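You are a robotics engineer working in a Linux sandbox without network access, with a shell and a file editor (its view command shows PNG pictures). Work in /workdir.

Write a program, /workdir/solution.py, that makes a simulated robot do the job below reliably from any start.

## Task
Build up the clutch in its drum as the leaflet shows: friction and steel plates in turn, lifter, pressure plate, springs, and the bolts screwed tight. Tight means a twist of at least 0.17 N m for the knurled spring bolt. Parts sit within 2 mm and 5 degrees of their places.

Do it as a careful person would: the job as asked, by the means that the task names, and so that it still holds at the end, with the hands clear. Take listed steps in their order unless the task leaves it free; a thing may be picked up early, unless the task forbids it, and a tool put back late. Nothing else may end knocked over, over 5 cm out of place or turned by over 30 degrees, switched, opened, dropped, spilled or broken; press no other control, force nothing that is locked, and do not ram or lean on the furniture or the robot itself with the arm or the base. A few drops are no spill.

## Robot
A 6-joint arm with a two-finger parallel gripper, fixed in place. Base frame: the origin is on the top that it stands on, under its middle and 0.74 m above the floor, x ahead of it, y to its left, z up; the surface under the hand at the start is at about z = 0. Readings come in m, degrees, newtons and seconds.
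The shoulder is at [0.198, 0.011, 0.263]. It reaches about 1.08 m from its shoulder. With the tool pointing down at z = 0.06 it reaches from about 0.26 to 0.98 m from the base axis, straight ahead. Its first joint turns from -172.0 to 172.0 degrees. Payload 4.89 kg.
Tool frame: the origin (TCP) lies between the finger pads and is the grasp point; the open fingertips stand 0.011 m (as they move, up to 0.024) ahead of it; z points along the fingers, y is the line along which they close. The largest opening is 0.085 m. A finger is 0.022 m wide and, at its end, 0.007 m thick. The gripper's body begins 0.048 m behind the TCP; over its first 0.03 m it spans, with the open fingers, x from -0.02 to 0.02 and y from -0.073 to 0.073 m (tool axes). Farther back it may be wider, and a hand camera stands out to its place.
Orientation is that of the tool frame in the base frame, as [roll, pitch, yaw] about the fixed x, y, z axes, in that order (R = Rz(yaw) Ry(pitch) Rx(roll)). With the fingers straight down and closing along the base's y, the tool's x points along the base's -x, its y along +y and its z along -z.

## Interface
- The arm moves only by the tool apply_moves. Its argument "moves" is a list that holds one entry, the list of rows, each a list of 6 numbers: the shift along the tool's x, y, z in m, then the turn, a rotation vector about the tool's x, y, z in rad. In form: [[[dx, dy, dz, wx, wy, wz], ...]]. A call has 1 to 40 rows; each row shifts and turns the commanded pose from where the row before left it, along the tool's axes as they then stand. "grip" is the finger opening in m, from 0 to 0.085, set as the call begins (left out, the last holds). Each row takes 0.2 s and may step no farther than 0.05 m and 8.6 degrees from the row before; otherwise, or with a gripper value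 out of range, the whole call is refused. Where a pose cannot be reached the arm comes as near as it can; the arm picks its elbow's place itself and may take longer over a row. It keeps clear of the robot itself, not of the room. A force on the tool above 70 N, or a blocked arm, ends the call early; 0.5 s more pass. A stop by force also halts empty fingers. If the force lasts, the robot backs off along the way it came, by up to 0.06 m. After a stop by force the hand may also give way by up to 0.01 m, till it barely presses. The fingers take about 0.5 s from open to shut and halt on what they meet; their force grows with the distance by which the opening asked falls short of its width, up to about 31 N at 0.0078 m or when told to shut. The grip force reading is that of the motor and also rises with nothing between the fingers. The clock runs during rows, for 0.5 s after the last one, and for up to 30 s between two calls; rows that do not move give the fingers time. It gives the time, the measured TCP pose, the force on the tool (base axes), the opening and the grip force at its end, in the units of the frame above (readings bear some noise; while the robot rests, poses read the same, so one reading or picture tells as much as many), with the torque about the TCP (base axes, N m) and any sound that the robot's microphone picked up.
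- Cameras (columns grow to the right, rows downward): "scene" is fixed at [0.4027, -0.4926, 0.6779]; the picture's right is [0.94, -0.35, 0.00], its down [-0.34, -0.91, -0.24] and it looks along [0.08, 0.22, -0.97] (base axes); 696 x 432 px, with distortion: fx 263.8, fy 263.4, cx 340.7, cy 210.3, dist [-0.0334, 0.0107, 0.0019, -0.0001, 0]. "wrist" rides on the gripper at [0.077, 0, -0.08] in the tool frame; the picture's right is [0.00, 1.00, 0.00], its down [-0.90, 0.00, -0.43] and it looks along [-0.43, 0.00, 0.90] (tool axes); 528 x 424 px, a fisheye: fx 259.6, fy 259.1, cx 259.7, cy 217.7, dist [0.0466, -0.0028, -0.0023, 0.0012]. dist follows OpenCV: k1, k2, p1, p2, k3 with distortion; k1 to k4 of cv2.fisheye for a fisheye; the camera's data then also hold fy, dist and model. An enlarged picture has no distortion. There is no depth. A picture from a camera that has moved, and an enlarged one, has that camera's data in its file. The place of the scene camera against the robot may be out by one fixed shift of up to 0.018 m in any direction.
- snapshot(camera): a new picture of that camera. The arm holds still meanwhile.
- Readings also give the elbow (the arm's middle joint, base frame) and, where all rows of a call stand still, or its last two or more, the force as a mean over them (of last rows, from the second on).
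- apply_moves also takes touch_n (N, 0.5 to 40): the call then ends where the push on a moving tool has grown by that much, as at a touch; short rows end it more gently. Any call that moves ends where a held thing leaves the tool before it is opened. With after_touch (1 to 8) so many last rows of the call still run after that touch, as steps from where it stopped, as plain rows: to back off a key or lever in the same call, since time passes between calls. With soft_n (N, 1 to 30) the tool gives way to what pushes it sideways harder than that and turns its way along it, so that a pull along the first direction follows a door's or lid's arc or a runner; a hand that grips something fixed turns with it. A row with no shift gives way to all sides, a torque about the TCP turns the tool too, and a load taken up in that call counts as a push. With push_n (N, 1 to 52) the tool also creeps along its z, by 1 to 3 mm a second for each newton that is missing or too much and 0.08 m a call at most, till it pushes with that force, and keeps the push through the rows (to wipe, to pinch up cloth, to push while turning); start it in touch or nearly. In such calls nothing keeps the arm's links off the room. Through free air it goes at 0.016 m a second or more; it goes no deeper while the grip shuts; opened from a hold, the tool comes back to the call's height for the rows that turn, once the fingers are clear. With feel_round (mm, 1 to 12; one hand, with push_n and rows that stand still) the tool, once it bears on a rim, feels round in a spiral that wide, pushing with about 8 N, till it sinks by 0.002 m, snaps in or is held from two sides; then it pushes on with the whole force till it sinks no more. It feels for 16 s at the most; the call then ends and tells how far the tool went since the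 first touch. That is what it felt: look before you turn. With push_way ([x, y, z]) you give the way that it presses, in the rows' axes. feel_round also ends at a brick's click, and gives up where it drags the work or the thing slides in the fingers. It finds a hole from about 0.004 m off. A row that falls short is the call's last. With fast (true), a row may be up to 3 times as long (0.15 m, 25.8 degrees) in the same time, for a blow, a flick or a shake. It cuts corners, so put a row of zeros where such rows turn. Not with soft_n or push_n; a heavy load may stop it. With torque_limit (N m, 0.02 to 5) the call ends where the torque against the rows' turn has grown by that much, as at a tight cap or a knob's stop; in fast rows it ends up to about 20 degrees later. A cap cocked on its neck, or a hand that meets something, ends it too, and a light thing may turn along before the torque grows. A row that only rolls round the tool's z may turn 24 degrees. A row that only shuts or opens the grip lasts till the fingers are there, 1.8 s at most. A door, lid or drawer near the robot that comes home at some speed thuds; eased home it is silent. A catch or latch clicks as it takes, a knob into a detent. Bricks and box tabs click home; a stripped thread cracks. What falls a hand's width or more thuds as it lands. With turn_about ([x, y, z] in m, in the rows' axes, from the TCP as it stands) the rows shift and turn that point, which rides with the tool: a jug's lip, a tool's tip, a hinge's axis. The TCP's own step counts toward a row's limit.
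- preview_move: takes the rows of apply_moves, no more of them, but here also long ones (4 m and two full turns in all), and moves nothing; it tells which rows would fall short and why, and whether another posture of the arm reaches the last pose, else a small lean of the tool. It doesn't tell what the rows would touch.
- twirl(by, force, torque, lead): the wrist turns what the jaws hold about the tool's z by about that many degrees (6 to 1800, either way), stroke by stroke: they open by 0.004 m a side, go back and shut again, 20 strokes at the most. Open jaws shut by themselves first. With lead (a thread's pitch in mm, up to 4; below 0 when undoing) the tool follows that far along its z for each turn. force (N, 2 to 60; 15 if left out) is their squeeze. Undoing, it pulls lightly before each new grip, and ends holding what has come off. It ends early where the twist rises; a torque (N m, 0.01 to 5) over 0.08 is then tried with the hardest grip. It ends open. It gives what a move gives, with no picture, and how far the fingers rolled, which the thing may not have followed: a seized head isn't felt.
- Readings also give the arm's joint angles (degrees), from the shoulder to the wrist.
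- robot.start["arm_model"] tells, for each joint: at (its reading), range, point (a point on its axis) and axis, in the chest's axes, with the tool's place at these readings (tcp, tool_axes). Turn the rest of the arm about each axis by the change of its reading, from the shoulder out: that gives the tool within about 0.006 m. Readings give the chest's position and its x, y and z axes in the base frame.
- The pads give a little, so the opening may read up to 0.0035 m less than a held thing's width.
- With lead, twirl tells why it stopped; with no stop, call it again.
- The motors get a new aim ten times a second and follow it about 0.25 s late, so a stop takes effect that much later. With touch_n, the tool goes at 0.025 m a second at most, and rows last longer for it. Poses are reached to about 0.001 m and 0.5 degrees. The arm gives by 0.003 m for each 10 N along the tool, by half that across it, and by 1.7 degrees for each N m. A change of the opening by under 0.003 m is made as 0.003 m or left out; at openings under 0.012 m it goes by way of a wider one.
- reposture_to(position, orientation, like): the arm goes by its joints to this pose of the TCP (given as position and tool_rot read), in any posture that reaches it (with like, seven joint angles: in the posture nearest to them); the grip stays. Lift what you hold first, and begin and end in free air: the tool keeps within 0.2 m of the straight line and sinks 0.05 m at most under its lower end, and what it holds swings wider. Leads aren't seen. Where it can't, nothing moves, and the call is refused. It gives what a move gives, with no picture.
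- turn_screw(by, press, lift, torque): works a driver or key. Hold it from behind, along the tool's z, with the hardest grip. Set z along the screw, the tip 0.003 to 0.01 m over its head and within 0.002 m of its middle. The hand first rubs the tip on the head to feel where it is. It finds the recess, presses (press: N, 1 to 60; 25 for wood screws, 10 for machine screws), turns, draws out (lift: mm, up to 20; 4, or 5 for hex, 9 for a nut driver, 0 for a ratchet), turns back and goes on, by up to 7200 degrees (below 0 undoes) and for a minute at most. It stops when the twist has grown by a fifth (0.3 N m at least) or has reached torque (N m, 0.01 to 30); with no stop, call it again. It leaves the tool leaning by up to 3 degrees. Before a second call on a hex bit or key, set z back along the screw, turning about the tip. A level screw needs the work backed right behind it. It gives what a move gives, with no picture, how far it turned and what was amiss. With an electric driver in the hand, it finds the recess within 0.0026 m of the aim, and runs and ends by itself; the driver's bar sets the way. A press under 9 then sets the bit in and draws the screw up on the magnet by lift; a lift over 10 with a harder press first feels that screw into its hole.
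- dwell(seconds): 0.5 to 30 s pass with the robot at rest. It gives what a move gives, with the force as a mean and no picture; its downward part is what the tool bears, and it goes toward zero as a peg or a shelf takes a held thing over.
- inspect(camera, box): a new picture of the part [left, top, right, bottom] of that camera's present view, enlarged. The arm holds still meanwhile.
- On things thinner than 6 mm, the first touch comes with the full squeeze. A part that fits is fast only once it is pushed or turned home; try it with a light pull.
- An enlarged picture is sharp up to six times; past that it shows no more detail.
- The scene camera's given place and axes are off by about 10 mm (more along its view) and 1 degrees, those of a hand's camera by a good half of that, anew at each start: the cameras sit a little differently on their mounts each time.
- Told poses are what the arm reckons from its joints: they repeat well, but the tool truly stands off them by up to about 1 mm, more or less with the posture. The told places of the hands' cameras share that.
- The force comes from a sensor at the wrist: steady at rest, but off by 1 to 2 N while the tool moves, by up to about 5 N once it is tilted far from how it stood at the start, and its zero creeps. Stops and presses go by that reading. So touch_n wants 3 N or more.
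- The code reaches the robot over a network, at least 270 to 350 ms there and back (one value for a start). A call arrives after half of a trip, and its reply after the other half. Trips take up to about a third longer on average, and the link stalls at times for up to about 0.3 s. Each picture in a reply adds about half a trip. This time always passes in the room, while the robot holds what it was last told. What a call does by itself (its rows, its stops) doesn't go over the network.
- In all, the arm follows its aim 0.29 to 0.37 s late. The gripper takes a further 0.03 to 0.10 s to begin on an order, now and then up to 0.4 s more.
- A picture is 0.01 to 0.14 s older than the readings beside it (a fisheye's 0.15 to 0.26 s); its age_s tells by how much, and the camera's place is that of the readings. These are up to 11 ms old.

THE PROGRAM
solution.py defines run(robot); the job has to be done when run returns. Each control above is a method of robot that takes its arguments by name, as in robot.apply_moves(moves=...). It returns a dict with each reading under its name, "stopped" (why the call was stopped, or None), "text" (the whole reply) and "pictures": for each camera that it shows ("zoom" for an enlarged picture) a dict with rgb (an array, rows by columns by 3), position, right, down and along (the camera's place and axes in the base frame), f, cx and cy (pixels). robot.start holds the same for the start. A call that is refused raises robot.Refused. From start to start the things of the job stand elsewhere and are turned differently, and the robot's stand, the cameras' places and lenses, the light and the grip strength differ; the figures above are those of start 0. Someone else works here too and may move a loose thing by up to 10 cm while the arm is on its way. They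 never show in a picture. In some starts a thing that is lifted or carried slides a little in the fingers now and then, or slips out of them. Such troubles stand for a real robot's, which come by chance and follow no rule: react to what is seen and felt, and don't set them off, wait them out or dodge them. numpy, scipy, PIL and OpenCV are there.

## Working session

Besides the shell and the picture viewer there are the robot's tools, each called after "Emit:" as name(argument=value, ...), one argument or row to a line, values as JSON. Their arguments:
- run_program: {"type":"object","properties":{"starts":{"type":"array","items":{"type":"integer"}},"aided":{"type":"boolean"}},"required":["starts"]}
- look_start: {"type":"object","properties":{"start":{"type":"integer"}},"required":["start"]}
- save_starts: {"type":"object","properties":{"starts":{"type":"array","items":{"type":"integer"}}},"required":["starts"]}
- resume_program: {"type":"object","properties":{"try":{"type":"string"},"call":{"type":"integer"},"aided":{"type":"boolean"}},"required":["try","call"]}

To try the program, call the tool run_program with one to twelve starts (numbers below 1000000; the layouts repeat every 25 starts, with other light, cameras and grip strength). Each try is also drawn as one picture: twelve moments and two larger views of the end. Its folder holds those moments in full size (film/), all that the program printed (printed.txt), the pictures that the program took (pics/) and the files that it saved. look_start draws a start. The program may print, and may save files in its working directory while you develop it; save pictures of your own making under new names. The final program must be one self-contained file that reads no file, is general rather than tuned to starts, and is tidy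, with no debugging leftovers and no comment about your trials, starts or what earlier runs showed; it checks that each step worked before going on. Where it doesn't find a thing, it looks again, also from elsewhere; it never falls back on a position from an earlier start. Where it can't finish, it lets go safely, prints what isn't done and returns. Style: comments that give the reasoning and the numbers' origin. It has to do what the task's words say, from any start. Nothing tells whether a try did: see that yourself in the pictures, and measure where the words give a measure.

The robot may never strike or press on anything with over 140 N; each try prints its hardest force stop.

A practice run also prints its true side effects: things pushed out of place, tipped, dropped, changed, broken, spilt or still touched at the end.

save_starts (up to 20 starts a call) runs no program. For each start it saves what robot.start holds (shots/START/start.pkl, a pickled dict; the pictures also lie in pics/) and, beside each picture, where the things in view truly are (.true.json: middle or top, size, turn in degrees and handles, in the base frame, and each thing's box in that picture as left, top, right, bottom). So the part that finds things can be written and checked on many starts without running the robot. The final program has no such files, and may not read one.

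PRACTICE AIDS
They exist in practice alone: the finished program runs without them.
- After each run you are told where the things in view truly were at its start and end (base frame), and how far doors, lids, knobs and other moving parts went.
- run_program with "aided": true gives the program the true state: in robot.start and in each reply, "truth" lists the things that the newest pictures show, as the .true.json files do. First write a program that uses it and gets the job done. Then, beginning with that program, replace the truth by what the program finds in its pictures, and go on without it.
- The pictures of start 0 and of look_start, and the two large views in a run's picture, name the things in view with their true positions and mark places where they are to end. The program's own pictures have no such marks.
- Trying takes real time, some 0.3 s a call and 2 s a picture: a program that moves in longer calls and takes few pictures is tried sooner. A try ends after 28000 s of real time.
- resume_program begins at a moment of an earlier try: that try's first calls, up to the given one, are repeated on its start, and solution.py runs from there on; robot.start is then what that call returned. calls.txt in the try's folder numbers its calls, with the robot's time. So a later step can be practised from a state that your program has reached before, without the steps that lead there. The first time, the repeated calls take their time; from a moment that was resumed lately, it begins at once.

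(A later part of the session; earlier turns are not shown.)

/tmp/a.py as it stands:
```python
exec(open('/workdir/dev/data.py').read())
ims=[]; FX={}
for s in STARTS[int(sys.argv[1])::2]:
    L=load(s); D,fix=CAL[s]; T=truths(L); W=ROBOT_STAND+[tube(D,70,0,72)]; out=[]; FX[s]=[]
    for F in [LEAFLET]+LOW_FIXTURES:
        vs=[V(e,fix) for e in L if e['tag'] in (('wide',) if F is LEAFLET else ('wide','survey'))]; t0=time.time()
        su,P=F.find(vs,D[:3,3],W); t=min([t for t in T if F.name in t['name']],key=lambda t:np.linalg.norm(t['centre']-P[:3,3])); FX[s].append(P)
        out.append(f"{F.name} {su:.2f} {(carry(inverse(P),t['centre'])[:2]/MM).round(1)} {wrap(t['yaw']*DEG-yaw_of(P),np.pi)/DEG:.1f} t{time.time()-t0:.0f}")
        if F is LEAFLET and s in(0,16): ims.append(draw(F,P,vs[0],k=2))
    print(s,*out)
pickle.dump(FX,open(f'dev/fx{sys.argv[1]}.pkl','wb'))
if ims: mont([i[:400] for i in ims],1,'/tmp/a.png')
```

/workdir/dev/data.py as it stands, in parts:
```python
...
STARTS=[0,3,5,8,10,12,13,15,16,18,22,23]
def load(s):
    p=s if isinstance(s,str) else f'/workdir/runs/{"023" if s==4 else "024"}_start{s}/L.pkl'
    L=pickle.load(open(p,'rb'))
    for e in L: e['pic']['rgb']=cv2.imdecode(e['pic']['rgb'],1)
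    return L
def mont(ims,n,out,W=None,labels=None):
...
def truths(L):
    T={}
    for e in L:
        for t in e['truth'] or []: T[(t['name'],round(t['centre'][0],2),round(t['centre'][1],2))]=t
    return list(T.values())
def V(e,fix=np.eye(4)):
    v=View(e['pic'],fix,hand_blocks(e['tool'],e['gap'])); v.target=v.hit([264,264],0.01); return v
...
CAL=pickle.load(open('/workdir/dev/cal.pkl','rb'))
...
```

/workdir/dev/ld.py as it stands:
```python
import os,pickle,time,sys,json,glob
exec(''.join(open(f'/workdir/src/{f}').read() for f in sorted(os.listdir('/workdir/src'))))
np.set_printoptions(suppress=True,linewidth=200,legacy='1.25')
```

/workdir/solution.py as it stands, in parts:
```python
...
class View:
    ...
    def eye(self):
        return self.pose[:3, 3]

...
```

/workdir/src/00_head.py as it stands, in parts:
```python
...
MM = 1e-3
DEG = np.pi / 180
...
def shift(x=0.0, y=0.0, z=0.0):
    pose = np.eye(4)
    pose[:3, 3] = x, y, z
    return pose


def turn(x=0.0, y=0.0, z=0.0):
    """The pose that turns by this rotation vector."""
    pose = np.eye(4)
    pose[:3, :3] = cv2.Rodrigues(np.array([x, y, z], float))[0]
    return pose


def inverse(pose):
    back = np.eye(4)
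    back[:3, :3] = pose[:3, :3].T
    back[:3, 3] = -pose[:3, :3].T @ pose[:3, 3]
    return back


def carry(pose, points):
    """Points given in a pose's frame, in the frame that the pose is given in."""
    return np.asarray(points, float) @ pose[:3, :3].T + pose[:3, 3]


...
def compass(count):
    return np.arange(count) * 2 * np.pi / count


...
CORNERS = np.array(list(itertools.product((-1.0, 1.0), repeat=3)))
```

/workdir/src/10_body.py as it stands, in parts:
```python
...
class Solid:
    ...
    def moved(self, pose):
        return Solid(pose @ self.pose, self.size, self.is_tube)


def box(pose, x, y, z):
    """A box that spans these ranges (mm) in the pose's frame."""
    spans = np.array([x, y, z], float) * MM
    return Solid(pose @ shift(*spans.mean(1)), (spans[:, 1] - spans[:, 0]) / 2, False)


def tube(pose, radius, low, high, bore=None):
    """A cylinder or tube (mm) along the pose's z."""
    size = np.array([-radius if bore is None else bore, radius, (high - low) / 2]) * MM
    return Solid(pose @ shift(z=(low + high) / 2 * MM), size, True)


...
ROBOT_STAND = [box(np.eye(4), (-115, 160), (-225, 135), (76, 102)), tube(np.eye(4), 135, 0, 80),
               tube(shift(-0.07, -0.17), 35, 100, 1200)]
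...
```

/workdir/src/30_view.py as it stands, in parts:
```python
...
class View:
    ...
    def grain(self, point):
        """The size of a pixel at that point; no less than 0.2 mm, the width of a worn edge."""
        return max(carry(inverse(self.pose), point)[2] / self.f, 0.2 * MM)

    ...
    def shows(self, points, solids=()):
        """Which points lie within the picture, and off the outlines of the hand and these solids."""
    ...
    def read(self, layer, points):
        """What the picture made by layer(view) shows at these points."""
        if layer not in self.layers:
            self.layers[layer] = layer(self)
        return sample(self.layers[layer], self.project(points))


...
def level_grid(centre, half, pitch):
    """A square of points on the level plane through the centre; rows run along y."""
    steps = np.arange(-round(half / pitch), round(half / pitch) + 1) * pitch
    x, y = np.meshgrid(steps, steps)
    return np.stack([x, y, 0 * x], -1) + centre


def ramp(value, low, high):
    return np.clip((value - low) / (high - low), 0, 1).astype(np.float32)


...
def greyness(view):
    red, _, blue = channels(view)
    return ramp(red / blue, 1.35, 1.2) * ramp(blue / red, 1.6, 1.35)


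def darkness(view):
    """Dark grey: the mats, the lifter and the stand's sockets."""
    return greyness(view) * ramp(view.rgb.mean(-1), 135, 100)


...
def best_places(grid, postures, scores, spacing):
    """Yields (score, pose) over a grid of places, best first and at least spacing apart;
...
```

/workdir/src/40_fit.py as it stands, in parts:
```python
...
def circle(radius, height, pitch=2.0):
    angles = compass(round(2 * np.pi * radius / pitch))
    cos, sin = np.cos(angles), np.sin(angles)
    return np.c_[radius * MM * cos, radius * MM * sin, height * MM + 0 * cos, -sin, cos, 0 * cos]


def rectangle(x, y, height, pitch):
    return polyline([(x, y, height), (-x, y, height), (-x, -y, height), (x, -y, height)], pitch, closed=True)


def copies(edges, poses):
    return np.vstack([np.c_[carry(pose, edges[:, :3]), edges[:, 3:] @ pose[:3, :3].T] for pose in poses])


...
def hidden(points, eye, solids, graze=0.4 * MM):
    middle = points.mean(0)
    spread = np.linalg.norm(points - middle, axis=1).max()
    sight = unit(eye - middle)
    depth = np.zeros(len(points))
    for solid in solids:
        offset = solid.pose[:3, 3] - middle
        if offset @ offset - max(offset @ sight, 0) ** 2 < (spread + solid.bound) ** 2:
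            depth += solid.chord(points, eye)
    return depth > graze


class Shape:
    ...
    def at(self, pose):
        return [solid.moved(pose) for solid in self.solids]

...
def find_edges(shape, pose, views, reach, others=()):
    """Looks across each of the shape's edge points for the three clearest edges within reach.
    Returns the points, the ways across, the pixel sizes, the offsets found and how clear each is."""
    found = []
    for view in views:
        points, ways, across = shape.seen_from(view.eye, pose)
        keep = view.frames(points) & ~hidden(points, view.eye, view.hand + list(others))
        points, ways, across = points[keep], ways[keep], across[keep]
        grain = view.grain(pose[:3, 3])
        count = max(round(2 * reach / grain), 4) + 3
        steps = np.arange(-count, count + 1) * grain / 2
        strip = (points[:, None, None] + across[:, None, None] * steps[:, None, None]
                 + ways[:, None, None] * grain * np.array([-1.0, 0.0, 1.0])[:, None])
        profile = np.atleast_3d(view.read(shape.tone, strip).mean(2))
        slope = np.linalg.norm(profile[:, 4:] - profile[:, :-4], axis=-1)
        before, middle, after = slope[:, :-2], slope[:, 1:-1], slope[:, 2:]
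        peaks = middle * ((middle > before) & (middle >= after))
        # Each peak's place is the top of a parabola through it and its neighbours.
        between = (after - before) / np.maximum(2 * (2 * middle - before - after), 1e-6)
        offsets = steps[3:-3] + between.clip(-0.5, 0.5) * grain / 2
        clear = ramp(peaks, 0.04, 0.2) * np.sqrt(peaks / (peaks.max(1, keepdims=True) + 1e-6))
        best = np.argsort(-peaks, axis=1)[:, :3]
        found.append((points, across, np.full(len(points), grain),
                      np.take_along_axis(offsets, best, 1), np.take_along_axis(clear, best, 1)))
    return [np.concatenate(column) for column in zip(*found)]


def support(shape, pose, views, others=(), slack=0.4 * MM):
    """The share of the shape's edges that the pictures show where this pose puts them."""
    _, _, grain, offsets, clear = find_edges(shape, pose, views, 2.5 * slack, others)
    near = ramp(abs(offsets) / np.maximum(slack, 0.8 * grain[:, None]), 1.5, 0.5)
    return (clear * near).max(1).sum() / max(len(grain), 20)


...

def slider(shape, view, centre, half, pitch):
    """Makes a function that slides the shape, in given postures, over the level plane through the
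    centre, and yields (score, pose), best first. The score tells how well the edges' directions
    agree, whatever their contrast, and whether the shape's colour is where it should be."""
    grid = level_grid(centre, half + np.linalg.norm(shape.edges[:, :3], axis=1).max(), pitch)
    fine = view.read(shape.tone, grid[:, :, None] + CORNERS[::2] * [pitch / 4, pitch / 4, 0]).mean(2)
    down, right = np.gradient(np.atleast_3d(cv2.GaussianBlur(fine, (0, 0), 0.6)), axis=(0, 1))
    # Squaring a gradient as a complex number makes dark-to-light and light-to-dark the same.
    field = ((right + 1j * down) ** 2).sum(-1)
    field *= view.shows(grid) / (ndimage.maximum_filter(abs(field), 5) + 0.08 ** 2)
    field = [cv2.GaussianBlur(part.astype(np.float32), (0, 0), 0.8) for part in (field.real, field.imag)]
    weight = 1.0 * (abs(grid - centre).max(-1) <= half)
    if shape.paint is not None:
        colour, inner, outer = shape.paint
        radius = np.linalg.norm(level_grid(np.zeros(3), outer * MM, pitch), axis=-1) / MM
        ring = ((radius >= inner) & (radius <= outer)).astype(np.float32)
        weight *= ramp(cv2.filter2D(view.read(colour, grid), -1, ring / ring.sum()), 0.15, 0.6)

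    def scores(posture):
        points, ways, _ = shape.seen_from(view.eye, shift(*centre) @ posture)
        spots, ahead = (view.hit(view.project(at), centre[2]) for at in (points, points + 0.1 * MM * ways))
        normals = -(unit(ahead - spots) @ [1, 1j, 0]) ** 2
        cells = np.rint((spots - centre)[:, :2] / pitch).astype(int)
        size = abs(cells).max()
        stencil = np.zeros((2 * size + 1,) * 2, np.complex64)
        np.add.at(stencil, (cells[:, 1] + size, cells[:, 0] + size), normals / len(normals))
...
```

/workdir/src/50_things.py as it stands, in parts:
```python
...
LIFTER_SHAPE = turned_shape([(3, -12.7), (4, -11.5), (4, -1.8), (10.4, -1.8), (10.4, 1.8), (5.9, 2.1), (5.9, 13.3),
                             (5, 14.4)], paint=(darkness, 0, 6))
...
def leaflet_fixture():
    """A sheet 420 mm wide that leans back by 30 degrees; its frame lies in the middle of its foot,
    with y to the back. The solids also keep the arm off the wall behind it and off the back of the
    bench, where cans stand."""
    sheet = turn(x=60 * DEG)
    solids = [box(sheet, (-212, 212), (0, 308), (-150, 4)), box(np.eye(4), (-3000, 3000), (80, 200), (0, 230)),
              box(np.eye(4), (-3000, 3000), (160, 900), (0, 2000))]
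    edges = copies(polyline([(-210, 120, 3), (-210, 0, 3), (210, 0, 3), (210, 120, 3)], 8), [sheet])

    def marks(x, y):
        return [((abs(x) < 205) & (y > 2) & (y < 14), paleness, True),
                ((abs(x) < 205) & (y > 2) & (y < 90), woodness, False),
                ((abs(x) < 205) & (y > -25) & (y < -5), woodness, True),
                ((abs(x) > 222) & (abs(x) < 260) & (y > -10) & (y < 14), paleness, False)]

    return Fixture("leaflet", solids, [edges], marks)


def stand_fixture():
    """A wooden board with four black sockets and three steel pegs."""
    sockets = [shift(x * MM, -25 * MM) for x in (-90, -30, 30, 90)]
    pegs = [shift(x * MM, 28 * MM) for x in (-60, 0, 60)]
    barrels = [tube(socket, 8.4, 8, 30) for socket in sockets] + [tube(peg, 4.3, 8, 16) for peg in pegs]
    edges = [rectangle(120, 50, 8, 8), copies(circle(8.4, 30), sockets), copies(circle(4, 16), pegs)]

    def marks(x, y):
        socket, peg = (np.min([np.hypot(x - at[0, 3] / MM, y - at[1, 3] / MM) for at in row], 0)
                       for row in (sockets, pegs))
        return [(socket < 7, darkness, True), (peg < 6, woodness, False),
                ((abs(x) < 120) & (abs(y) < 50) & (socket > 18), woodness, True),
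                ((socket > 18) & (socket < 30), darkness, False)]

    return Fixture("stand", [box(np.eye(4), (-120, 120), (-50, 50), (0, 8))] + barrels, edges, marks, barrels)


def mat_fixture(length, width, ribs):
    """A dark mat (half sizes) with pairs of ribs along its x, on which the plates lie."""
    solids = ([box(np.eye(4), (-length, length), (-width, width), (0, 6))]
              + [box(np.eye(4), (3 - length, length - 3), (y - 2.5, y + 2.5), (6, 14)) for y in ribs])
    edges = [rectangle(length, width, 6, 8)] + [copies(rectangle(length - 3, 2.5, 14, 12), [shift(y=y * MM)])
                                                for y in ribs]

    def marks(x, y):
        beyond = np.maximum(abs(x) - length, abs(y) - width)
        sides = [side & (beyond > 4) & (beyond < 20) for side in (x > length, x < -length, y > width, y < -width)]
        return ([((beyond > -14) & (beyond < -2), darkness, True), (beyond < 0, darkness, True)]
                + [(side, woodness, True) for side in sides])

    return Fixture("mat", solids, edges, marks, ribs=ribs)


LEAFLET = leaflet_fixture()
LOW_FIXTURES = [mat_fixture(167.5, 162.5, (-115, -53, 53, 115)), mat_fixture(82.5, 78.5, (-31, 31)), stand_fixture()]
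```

View /tmp/a.png

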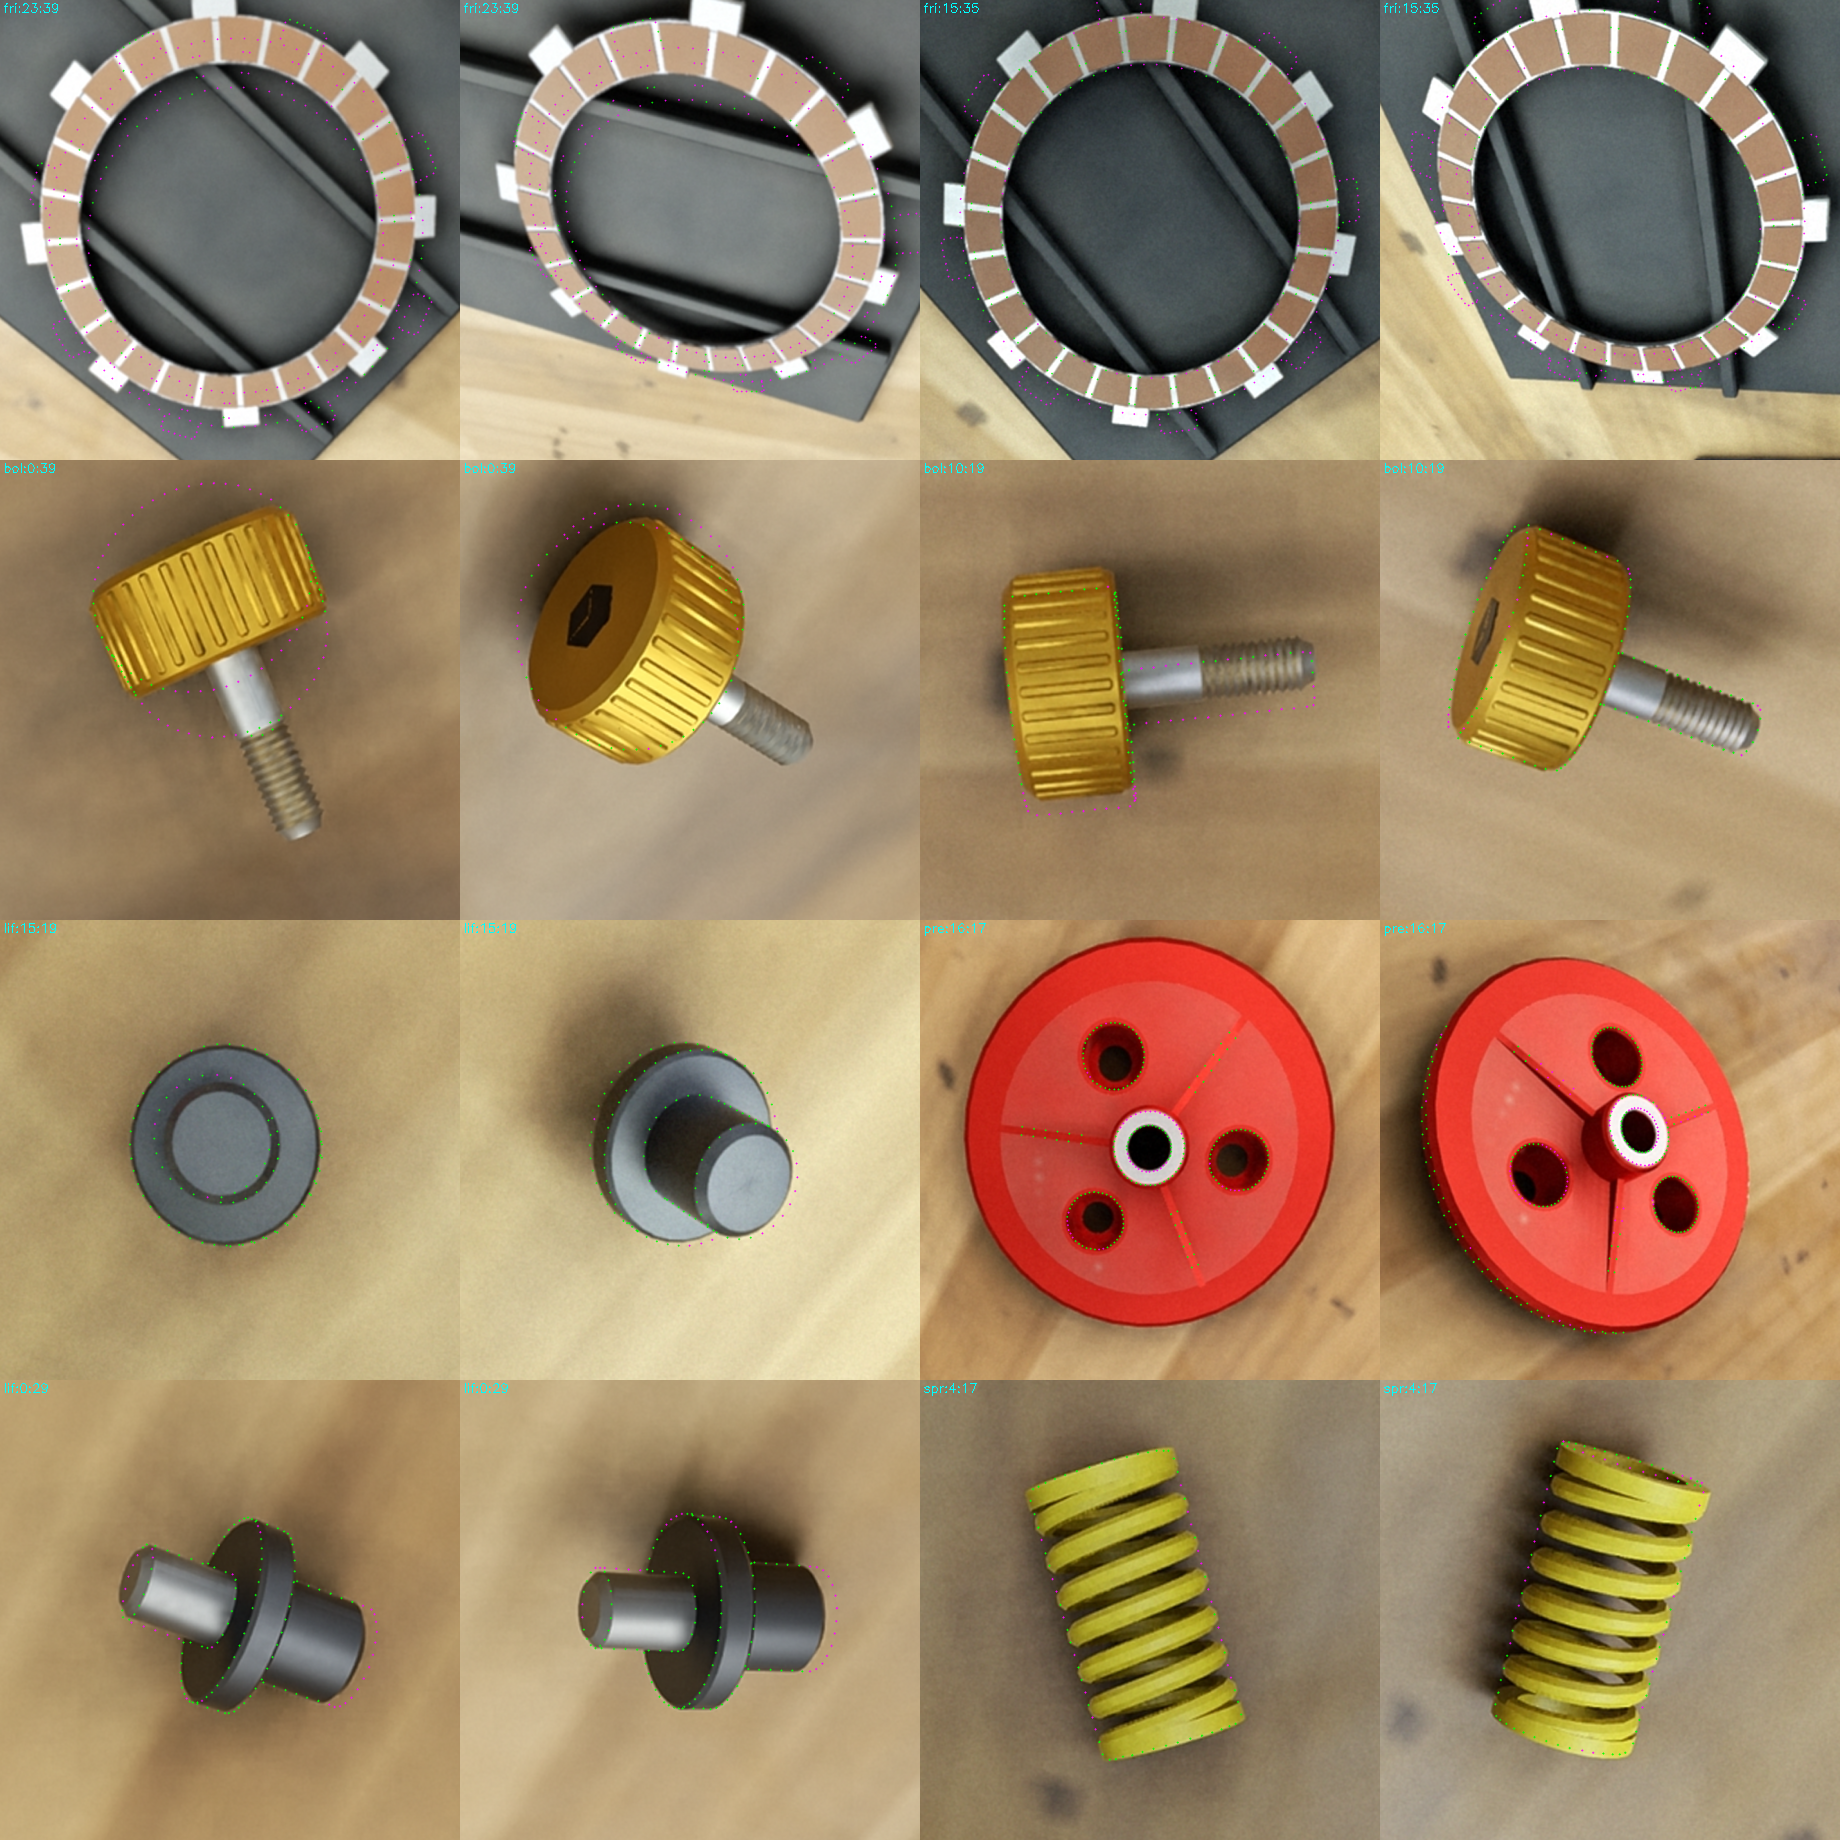

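```bash
cd /workdir && python3 - <<'E'
p='/workdir/src/40_fit.py'; s=open(p).read()
s=s.replace("""    middle = points.mean(0)
    spread = np.linalg.norm(points - middle, axis=1).max()
""","""    middle = points.sum(0) / max(len(points), 1)
    spread = np.linalg.norm(points - middle, axis=1).max(initial=0)
""")
s=s.replace("grain = view.grain(pose[:3, 3])\n        count","grain = view.grain(points.sum(0) / max(len(points), 1))\n        count")
open(p,'w').write(s)
p='/workdir/src/50_things.py'; s=open(p).read()
s=s.replace('''    with y to the back. The solids also keep the arm off the wall behind it and off the back of the
    bench, where cans stand."""
    sheet = turn(x=60 * DEG)
    solids = [box(sheet, (-212, 212), (0, 308), (-150, 4)), box(np.eye(4), (-3000, 3000), (80, 200), (0, 230)),
              box(np.eye(4), (-3000, 3000), (160, 900), (0, 2000))]
''','''    with y to the back."""
    sheet = turn(x=60 * DEG)
    solids = [box(sheet, (-210, 210), (0, 308), (-150, 3))]
''')
s+='''# In the leaflet's frame: the back strip of the bench, where cans stand, and the wall.
BACKGROUND = [box(np.eye(4), (-3000, 3000), (80, 200), (0, 230)), box(np.eye(4), (-3000, 3000), (160, 900), (0, 2000))]
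'''
open(p,'w').write(s)
E
rm /tmp/a.png; export OMP_NUM_THREADS=1; python3 /tmp/a.py 0 2>&1 | tail -8 & python3 /tmp/a.py 1 2>&1 | tail -8; wait
```

```text
3 leaflet 0.88 [-1.1 93.4] -0.1 t2 mat 0.58 [ 1.4 -0.4] -0.2 t4 mat 0.69 [-1.6 -0.4] -0.1 t6 stand 0.26 [ -84.8 -156.2] 83.1 t2
8 leaflet 0.86 [-0.5 93.5] 0.1 t2 mat 0.67 [-0.2  0.2] -0.0 t4 mat 0.75 [2.4 1.4] 0.4 t6 stand 0.34 [-179.7   42.1] 31.2 t2
12 leaflet 0.86 [ 0.4 92.2] -0.3 t2 mat 0.59 [-0.5  1.3] -0.6 t4 mat 0.67 [-2.1 -0. ] -0.2 t6 stand 0.28 [106.4 349.3] 84.6 t2
15 leaflet 0.87 [-0.5 92.6] -0.1 t2 mat 0.64 [ 1.1 -0.7] 0.1 t4 mat 0.71 [-1.9  0. ] -0.0 t6 stand 0.31 [ 47.5 364.3] -85.3 t2
18 leaflet 0.92 [ 2.1 92.3] 0.2 t2 mat 0.61 [-0.5  1. ] 0.2 t3 mat 0.73 [2.3 0.8] 0.3 t6 stand 0.28 [ -85.  -163.5] 86.9 t2
23 leaflet 0.89 [-0.8 92.3] -0.1 t2 mat 0.62 [1.  0.4] -0.5 t4 mat 0.65 [-1.9  0.5] -0.0 t6 stand 0.21 [ -78.9 -134.8] 85.1 t2
0 leaflet 0.89 [-2.7 92.9] 0.6 t2 mat 0.64 [1.6 0.4] -0.2 t4 mat 0.66 [-0.2 -2.6] 0.4 t6 stand 0.24 [-100.  -144.3] -89.0 t2
5 leaflet 0.86 [ 2.4 92.6] -0.2 t2 mat 0.64 [-1.   0.8] 0.3 t4 mat 0.75 [-2.4  0.6] 0.3 t6 stand 0.33 [175.5 -76.2] 43.1 t2
10 leaflet 0.87 [ 0.8 91. ] 0.1 t2 mat 0.67 [2.4 2.5] -0.5 t4 mat 0.73 [-0.3  0.8] 0.2 t6 stand 0.70 [ 0.1 -0.8] 0.1 t2
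13 leaflet 0.86 [ 1.4 93.2] 0.2 t2 mat 0.65 [-0.8 -0.7] 0.2 t4 mat 0.67 [-0.8 -1.9] 0.3 t6 stand 0.71 [1.3 1. ] 0.4 t2
16 leaflet 0.89 [ 1.  91.2] 0.2 t2 mat 0.67 [1.4 2.2] 0.3 t3 mat 0.70 [ 0.1 -0.6] 0.4 t6 stand 0.33 [ -80.1 -120.2] 83.6 t2
22 leaflet 0.88 [-1.6 92.6] -0.0 t2 mat 0.61 [-1.   0.2] -0.5 t3 mat 0.67 [-1.8  0.4] -0.1 t6 stand 0.68 [ 0.2 -0. ] -0.3 t2
```

View /tmp/a.png

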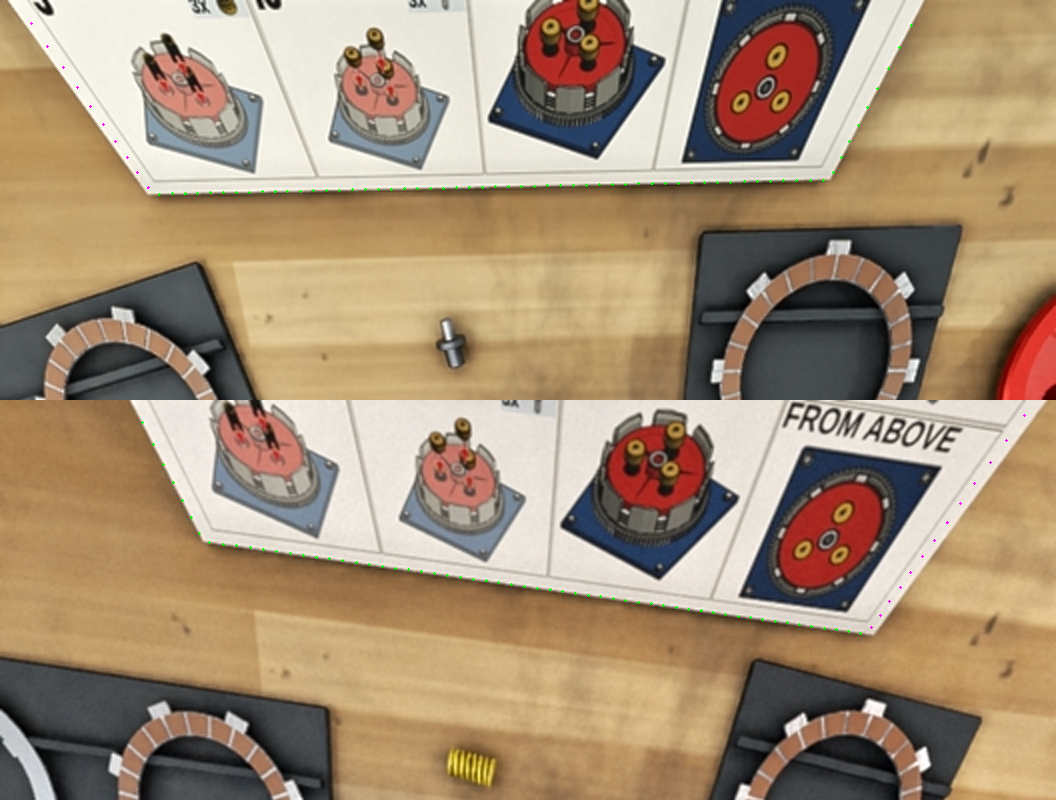

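```bash
cd /workdir && python3 - <<'E'
p='/workdir/src/30_view.py'; s=open(p).read()
s=s.replace("""    return greyness(view) * ramp(view.rgb.mean(-1), 135, 100)""","""    brightness = view.rgb.mean(-1)
    return np.maximum(greyness(view) * ramp(brightness, 135, 100), ramp(brightness, 55, 35))""").replace("Dark grey: the mats","Dark grey or black: the mats")
open(p,'w').write(s)
E
cat > /tmp/b.py <<'E'
exec(open('/workdir/dev/data.py').read())
ims=[]
for s in (0,5,12,23):
    L=load(s); D,fix=CAL[s]; T=truths(L); W=ROBOT_STAND+[tube(D,70,0,72)]
    t=[t for t in T if 'stand' in t['name']][0]; vs=[V(e,fix) for e in L if e['tag'] in ('wide','survey')]
    grid=level_grid(np.r_[t['centre'][:2],0.01],0.15,1.5*MM); w=[v.shows(grid,W)/np.linalg.norm(grid-v.eye,axis=-1)**12 for v in vs]
    m=lambda f:sum(np.atleast_3d(v.read(f,grid))*x[...,None] for v,x in zip(vs,w))/(sum(w)+1)[...,None]
    ims+=[m(raw),np.dstack([m(darkness),m(woodness),m(yellowness)])*255]
mont(ims,4,'/tmp/b.png',400)
E
python3 /tmp/b.py
```

```text
(no output)
```

View /tmp/b.png

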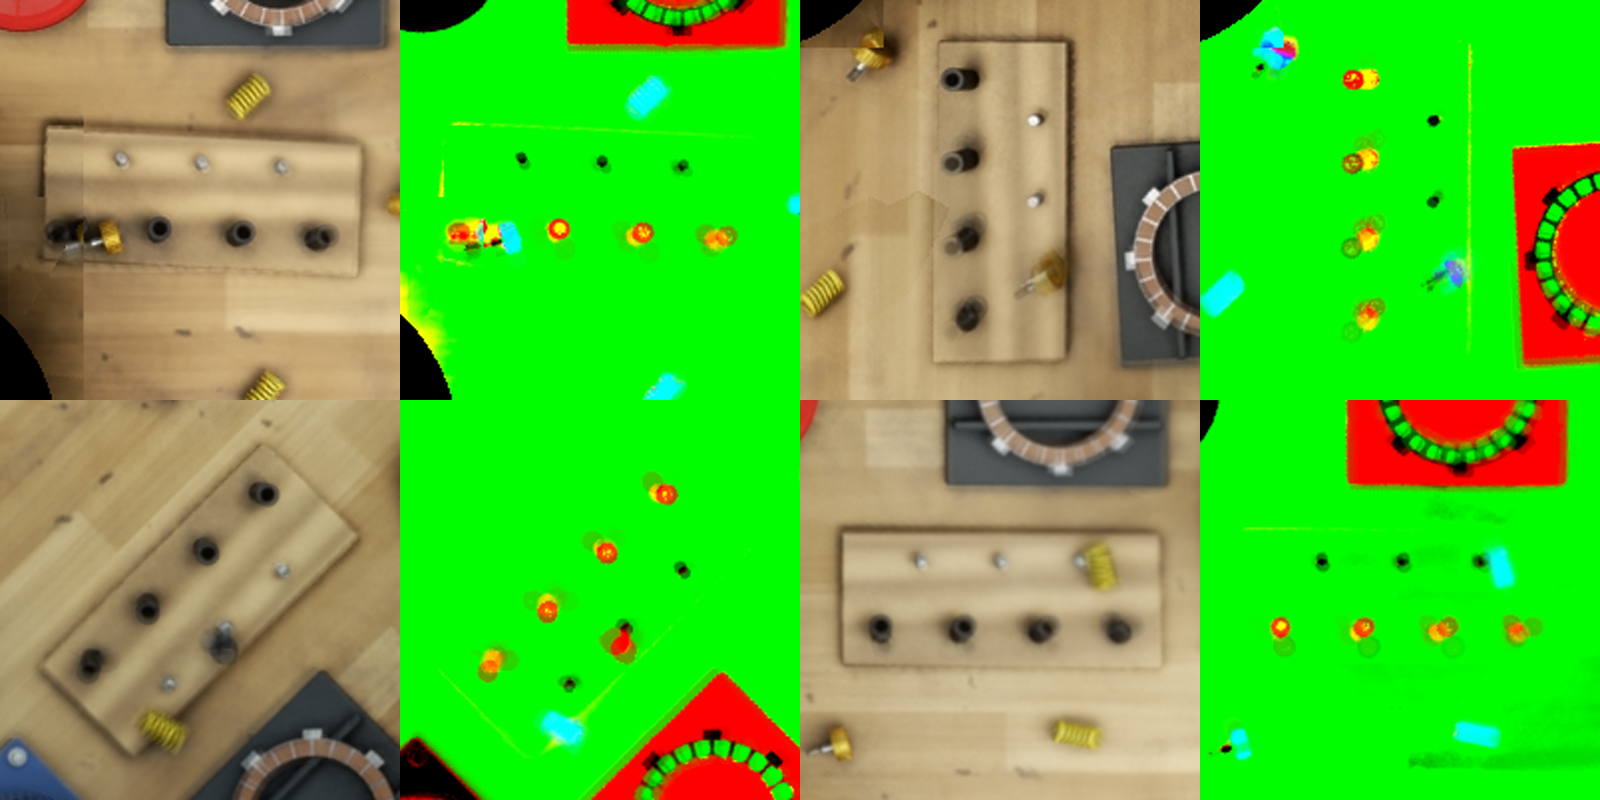

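```bash
cd /workdir && python3 - <<'E'
p='/workdir/src/50_things.py'; s=open(p).read()
s=s.replace("""        return [(socket < 7, darkness, True), (peg < 6, woodness, False),
                ((abs(x) < 120) & (abs(y) < 50) & (socket > 18), woodness, True),
                ((socket > 18) & (socket < 30), darkness, False)]
""","""        return [(socket < 7, darkness, True), (peg < 4, woodness, False), (peg < 4, darkness, False),
                ((peg > 8) & (peg < 20), woodness, True), ((socket > 18) & (socket < 30), woodness, True),
                ((socket > 18) & (socket < 30), darkness, False)]
""")
s=s.replace("leans back by 30 degrees","leans back by 28 degrees").replace("sheet = turn(x=60 * DEG)","sheet = shift(z=2 * MM) @ turn(x=62 * DEG)").replace("(-210, 210), (0, 308), (-150, 3)","(-210, 210), (0, 302), (-150, 3)")
s=s.replace("tube(peg, 4.3, 8, 16)","tube(peg, 3.6, 8, 16)").replace("circle(4, 16), pegs","circle(3.6, 16), pegs")
s=s.replace("edges = [rectangle(length, width, 6, 8)] + [copies(rectangle(length - 3, 2.5, 14, 12), [shift(y=y * MM)])\n                                                for y in ribs]","edges = [rectangle(length, width, 6, 8), copies(rectangle(length - 3, 2.5, 14, 12), [shift(y=y * MM) for y in ribs])]")
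s=s.replace("mat_fixture(167.5, 162.5,","mat_fixture(166.5, 161.5,").replace("mat_fixture(82.5, 78.5,","mat_fixture(81.5, 77.5,")
open(p,'w').write(s)
E
sed -i 's/out.append(f"{F.name} {su:.2f}/out.append(f"{F.name} {su:.2f}\/{support(F,fit(F,P@turn(z=np.pi\/2),vs,0.01,(15,15,.2,.1,.1,4),W),vs,W,MM):.2f}/; s/STARTS\[int/(STARTS+[4])[int/' /tmp/a.py
export OMP_NUM_THREADS=1; python3 /tmp/a.py 0 2>&1 | tail -8 & python3 /tmp/a.py 1 2>&1 | tail -8; wait
cat > /tmp/b.py <<'E'
exec(open('/workdir/dev/data.py').read())
FX={**pickle.load(open('dev/fx0.pkl','rb')),**pickle.load(open('dev/fx1.pkl','rb'))}
PO=[np.eye(4)]+[turn(z=h)@turn(y=111*DEG) for h in compass(18)]
for s in STARTS+[4]:
    L=load(s); D,fix=CAL[s]; T=truths(L); W=ROBOT_STAND+[tube(D,70,0,72)]+LEAFLET.at(FX[s][0])+LOW_FIXTURES[2].at(FX[s][3])[1:5]
    c=np.array([t for t in T if 'lifter' in t['name']][0]['centre']); H=[]; t0=time.time(); vis=0
    for e in L:
        if e['tag'] not in('survey','drumfar'): continue
        v=V(e,fix); vis+=v.shows(c[None],W)[0]
        tiles=level_grid(np.r_[v.target[:2],0.016],0.24,0.12).reshape(-1,3)
        for ce in tiles[v.shows(tiles[:,None]+CORNERS*[.05,.05,0]).any(1)]:
            for sc,P in itertools.islice(slider(LIFTER_SHAPE,v,ce,0.06,MM)(PO),3):
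                if v.shows(P[None,:3,3],W)[0]: H.append((sc,np.linalg.norm(P[:3,3]-c),v,P))
    H.sort(key=lambda h:-h[0]); t1=time.time()
    print(s,vis,[(round(a,2),round(support(LIFTER_SHAPE,fit(LIFTER_SHAPE,P,[v]),[v]),2),int(b/MM)) for a,b,v,P in H[:6]],round(t1-t0))
E
python3 /tmp/b.py
```

```text
3 leaflet 0.96/0.32 [ 0.7 94.2] -0.2 t2 mat 0.58/0.32 [-0.4 -0.6] -0.3 t3 mat 0.63/0.36 [-1.6 -0.8] -0.2 t5 stand 0.68/0.19 [ 0.4 -0.1] 0.4 t3
8 leaflet 0.98/0.31 [ 0.7 94.2] 0.1 t2 mat 0.67/0.38 [ 1.5 -0.4] -0.0 t3 mat 0.71/0.42 [3.  1.7] 0.4 t5 stand 0.75/0.26 [1.9 1.3] -0.1 t3
12 leaflet 0.98/0.30 [ 2.2 93.1] -0.3 t2 mat 0.57/0.37 [-1.4  1.3] -0.7 t4 mat 0.60/0.40 [-0.8 -0. ] -0.2 t6 stand 0.62/0.22 [-0.4 -1. ] -0.2 t3
15 leaflet 0.98/0.30 [ 1.3 93.5] -0.1 t2 mat 0.66/0.39 [-0.4 -0.8] 0.1 t4 mat 0.65/0.42 [1.3 0.4] -0.1 t6 stand 0.74/0.26 [0.4 0.3] -0.0 t3
18 leaflet 0.98/0.30 [ 0.3 93.2] 0.3 t2 mat 0.63/0.37 [0.  0.9] 0.2 t3 mat 0.70/0.39 [-2.4 -1. ] 0.3 t6 stand 0.60/0.22 [1.4 0.6] 0.3 t3
23 leaflet 0.95/0.23 [ 1.1 93.2] -0.1 t2 mat 0.64/0.33 [ 0.5 -0.2] -0.4 t4 mat 0.60/0.35 [-1.6 -0.1] -0.2 t6 stand 0.66/0.22 [ 0.5 -0.5] -0.1 t3
0 leaflet 0.98/0.30 [-1.4 93.7] 0.6 t2 mat 0.68/0.37 [-0.1  0.3] -0.1 t4 mat 0.62/0.37 [ 0.8 -2.1] 0.3 t6 stand 0.71/0.24 [0.3 1.9] 0.5 t3
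5 leaflet 0.98/0.35 [ 1.  93.3] -0.2 t2 mat 0.63/0.38 [0.4 0.7] 0.2 t3 mat 0.67/0.41 [1.6 0. ] 0.2 t5 stand 0.70/0.28 [-0.1 -0.9] -0.1 t3
10 leaflet 0.98/0.28 [-1.4 91.9] 0.2 t2 mat 0.65/0.39 [-1.  -2.2] -0.3 t4 mat 0.67/0.41 [-0.   0.4] 0.0 t6 stand 0.71/0.30 [ 0.3 -0.8] 0.1 t3
13 leaflet 0.98/0.29 [-0.4 94. ] 0.3 t2 mat 0.67/0.42 [1.5 0.3] 0.2 t4 mat 0.65/0.44 [-1.7 -2.1] 0.5 t6 stand 0.72/0.27 [1.4 1. ] 0.3 t3
16 leaflet 0.97/0.27 [-1.5 92. ] 0.2 t2 mat 0.66/0.40 [0.3 2.2] 0.3 t4 mat 0.65/0.38 [-0.3 -0.1] 0.3 t6 stand 0.73/0.28 [-0.8 -1. ] 0.5 t3
22 leaflet 0.99/0.29 [ 0.1 93.4] -0.0 t2 mat 0.65/0.36 [-0.7  0. ] -0.5 t4 mat 0.62/0.39 [-1.  0.] -0.3 t6 stand 0.69/0.22 [ 0.2 -0. ] -0.3 t3
4 leaflet 0.99/0.38 [-0.5 92.4] 0.1 t2 mat 0.69/0.46 [0.6 1.4] -0.2 t4 mat 0.71/0.47 [-0.5  0.5] -0.1 t6 stand 0.67/0.34 [ 0.5 -1.1] 0.2 t3
0 7 [(0.45, 0.95, 438), (0.4, 0.82, 412), (0.34, 0.65, 433), (0.27, 0.56, 422), (0.26, 0.53, 204), (0.26, 0.64, 313)] 12
3 5 [(0.32, 0.76, 2), (0.3, 0.51, 509), (0.29, 0.71, 2), (0.28, 0.75, 2), (0.28, 0.59, 273), (0.27, 0.47, 553)] 9
5 5 [(0.32, 0.83, 365), (0.3, 0.49, 545), (0.27, 0.47, 480), (0.26, 0.52, 287), (0.25, 0.47, 251), (0.25, 0.43, 269)] 10
8 3 [(0.27, 0.66, 391), (0.25, 0.64, 435), (0.25, 0.77, 167), (0.24, 0.63, 139), (0.24, 0.51, 301), (0.23, 0.37, 73)] 6
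10 1 [(0.34, 0.78, 231), (0.28, 0.63, 29), (0.27, 0.34, 146), (0.26, 0.52, 703), (0.25, 0.59, 155), (0.25, 0.51, 103)] 11
12 3 [(0.44, 0.75, 239), (0.31, 0.78, 6), (0.29, 0.52, 267), (0.29, 0.82, 6), (0.29, 0.6, 225), (0.29, 0.67, 194)] 11
13 4 [(0.38, 0.89, 299), (0.31, 0.83, 5), (0.28, 0.76, 4), (0.27, 0.72, 4), (0.26, 0.66, 635), (0.25, 0.61, 269)] 11
15 2 [(0.46, 0.91, 147), (0.35, 0.79, 2), (0.33, 0.5, 8), (0.29, 0.68, 176), (0.29, 0.9, 148), (0.28, 0.7, 151)] 11
16 6 [(0.34, 0.86, 611), (0.34, 0.65, 584), (0.3, 0.86, 4), (0.3, 0.8, 2), (0.29, 0.81, 2), (0.26, 0.79, 2)] 11
18 5 [(0.29, 0.5, 574), (0.28, 0.66, 340), (0.27, 0.42, 15), (0.27, 0.51, 529), (0.24, 0.6, 381), (0.24, 0.46, 594)] 8
22 2 [(0.35, 0.76, 6), (0.33, 0.81, 289), (0.29, 0.81, 286), (0.29, 0.59, 463), (0.28, 0.53, 704), (0.27, 0.69, 523)] 12
23 2 [(0.5, 0.65, 259), (0.39, 0.64, 230), (0.35, 0.58, 257), (0.29, 0.6, 121), (0.28, 0.4, 265), (0.27, 0.49, 557)] 11
4 4 [(0.43, 0.89, 217), (0.34, 0.83, 186), (0.29, 0.87, 4), (0.27, 0.74, 4), (0.26, 0.62, 228), (0.25, 0.46, 366)] 11
```

```bash
cd /workdir && python3 - <<'E'
p='/workdir/src/40_fit.py'; s=open(p).read()
s=s.replace('''        colour, inner, outer = shape.paint
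        radius = np.linalg.norm(level_grid(np.zeros(3), outer * MM, pitch), axis=-1) / MM
        ring = ((radius >= inner) & (radius <= outer)).astype(np.float32)
        weight *= ramp(cv2.filter2D(view.read(colour, grid), -1, ring / ring.sum()), 0.15, 0.6)
''','''        colour, inner, outer = shape.paint
        weight *= ramp(ring_mean(view.read(colour, grid), inner, outer, pitch), 0.15, 0.6)
''')
s=s.replace('''def slider(''','''def ring_mean(evidence, inner, outer, pitch):
    radius = np.linalg.norm(level_grid(np.zeros(3), outer * MM, pitch), axis=-1) / MM
    ring = ((radius >= inner) & (radius <= outer)).astype(np.float32)
    return cv2.filter2D(evidence, -1, ring / ring.sum())


def spots(shape, view, solids):
    """Yields (score, point) where the picture shows a patch of the shape's colour and size."""
    colour, inner, outer = shape.paint
    pitch = (1.5 + outer / 40) * MM
    grid = level_grid(np.r_[view.target[:2], 14 * MM], 0.4, pitch)
    shown, paint = view.shows(grid, solids), view.read(colour, grid)
    patch, other = np.float32(paint * shown), np.float32(np.where(shown, 1 - paint, 0.4))
    score = ring_mean(patch, inner, outer, pitch) * ring_mean(other, outer + 10, outer + 17, pitch) ** 2
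    for value, pose in best_places(grid, [np.eye(4)], lambda _: score * (score > 0.25), (outer + 10) * MM):
        yield value, pose[:3, 3]


def slider(''')
open(p,'w').write(s)
E
cat > /tmp/b.py <<'E'
exec(open('/workdir/dev/data.py').read())
FX={**pickle.load(open('dev/fx0.pkl','rb')),**pickle.load(open('dev/fx1.pkl','rb'))}
for s in STARTS+[4]:
    L=load(s); D,fix=CAL[s]; T=truths(L); W=ROBOT_STAND+[tube(shift(.06),100,100,380),tube(D,70,0,72)]+LEAFLET.at(FX[s][0])+[b.moved(FX[s][0]) for b in BACKGROUND]+[tube(b.pose,10,-11,12) for b in LOW_FIXTURES[2].at(FX[s][3])[1:5]]
    vs=[V(e,fix) for e in L if e['tag'] in('survey','drumfar')]; out=[]; t0=time.time()
    for n,sh in (('fric',FRICTION_SHAPE),('steel',STEEL_SHAPE),('press',PRESSURE_SHAPE),('lifter',LIFTER_SHAPE),('spring',SPRING_SHAPE)):
        C=np.array([t['centre'] for t in T if n in t['name']]+[[9,9,9]]); H=sorted([h for v in vs for h in spots(sh,v,W)],key=lambda h:-h[0]); K=[]
        for sc,p in H:
            if all(np.linalg.norm(p-q)>(0.02 if sh.paint[2]<20 else .06) for _,q in K) and carry(inverse(FX[s][0]),p)[1]>-0.58: K.append((sc,p))
        out.append(n[:2]+':'+' '.join(('' if np.linalg.norm(C-p,axis=1).min()<0.025 else 'x')+f'{sc*100:.0f}' for sc,p in K[:len(C)+1]))
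    print(s,*out,round(time.time()-t0),sep=' | ')
E
python3 /tmp/b.py
```

```text
0 | fr:93 78 73 | st:87 59 | pr:100 | li:x100 99 x99 | sp:100 99 98 96 94 76 29 25 | 4
3 | fr:87 86 | st:98 88 x29 | pr: | li:94 x61 x61 | sp:100 99 99 98 87 81 x41 | 3
5 | fr:87 79 77 | st:84 46 x26 x26 | pr:100 | li:x98 x89 x88 | sp:100 100 99 98 94 68 32 | 4
8 | fr:88 68 26 | st:45 34 x30 x29 | pr: | li:84 x61 x61 | sp:99 86 83 75 31 | 2
10 | fr:81 72 67 | st:87 87 x27 x26 | pr:100 | li:x99 x87 x86 | sp:100 99 99 95 95 92 40 25 | 4
12 | fr:86 86 82 | st:99 97 x33 | pr:98 | li:100 x100 x97 | sp:100 100 99 97 86 83 37 27 | 5
13 | fr:77 70 61 | st:x37 34 x27 x26 | pr:100 | li:x98 x98 x88 | sp:100 99 99 98 92 83 x31 x30 | 4
15 | fr:81 73 64 | st:98 97 x30 x27 | pr:99 | li:98 x93 x87 | sp:100 98 98 91 79 74 31 30 | 4
16 | fr:81 74 73 x27 | st:94 73 x27 | pr:100 | li:x99 x95 x95 | sp:100 97 97 94 86 85 27 27 | 4
18 | fr:84 67 | st:98 88 x34 | pr: | li:93 x59 x58 | sp:100 99 99 96 30 | 3
22 | fr:87 77 70 | st:99 77 x35 | pr:100 | li:100 x100 x96 | sp:100 100 99 98 98 78 38 26 | 4
23 | fr:78 71 65 | st:35 x30 x27 | pr:100 | li:x97 x95 x85 | sp:100 100 99 99 79 54 x31 31 | 4
4 | fr:68 68 62 | st:97 95 x58 x40 | pr:100 | li:x99 x98 x93 | sp:99 99 99 98 93 92 x37 | 4
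```

```bash
cd /workdir; for r in 018 019 022; do echo == $r; grep -i -E "tw|rolled" runs/${r}_start9/printed.txt | cut -c1-420 | head -7; done; python3 -c "
import pickle;d=pickle.load(open('shots/0/start.pkl','rb'));print(d['arm_model']['range'])"
```

```text
== 018
fingers rolled: 720.0
    tw knurled spring bolt [0.616, 0.27, 0.076] 73.0 0
fingers rolled: 720.0
    tw knurled spring bolt [0.616, 0.27, 0.074] 72.0 0
fingers rolled: 570.0
stopped: the twist at the wrist rose to the torque asked for
    tw knurled spring bolt [0.616, 0.27, 0.072] -140.0 0
== 019
== 022
[[-170.0, 170.0], [-95.0, 112.0], [0.0, 0.0], [2.0, 164.0], [-66.0, 273.0], [-170.0, 170.0], [-175.0, 175.0]]
```

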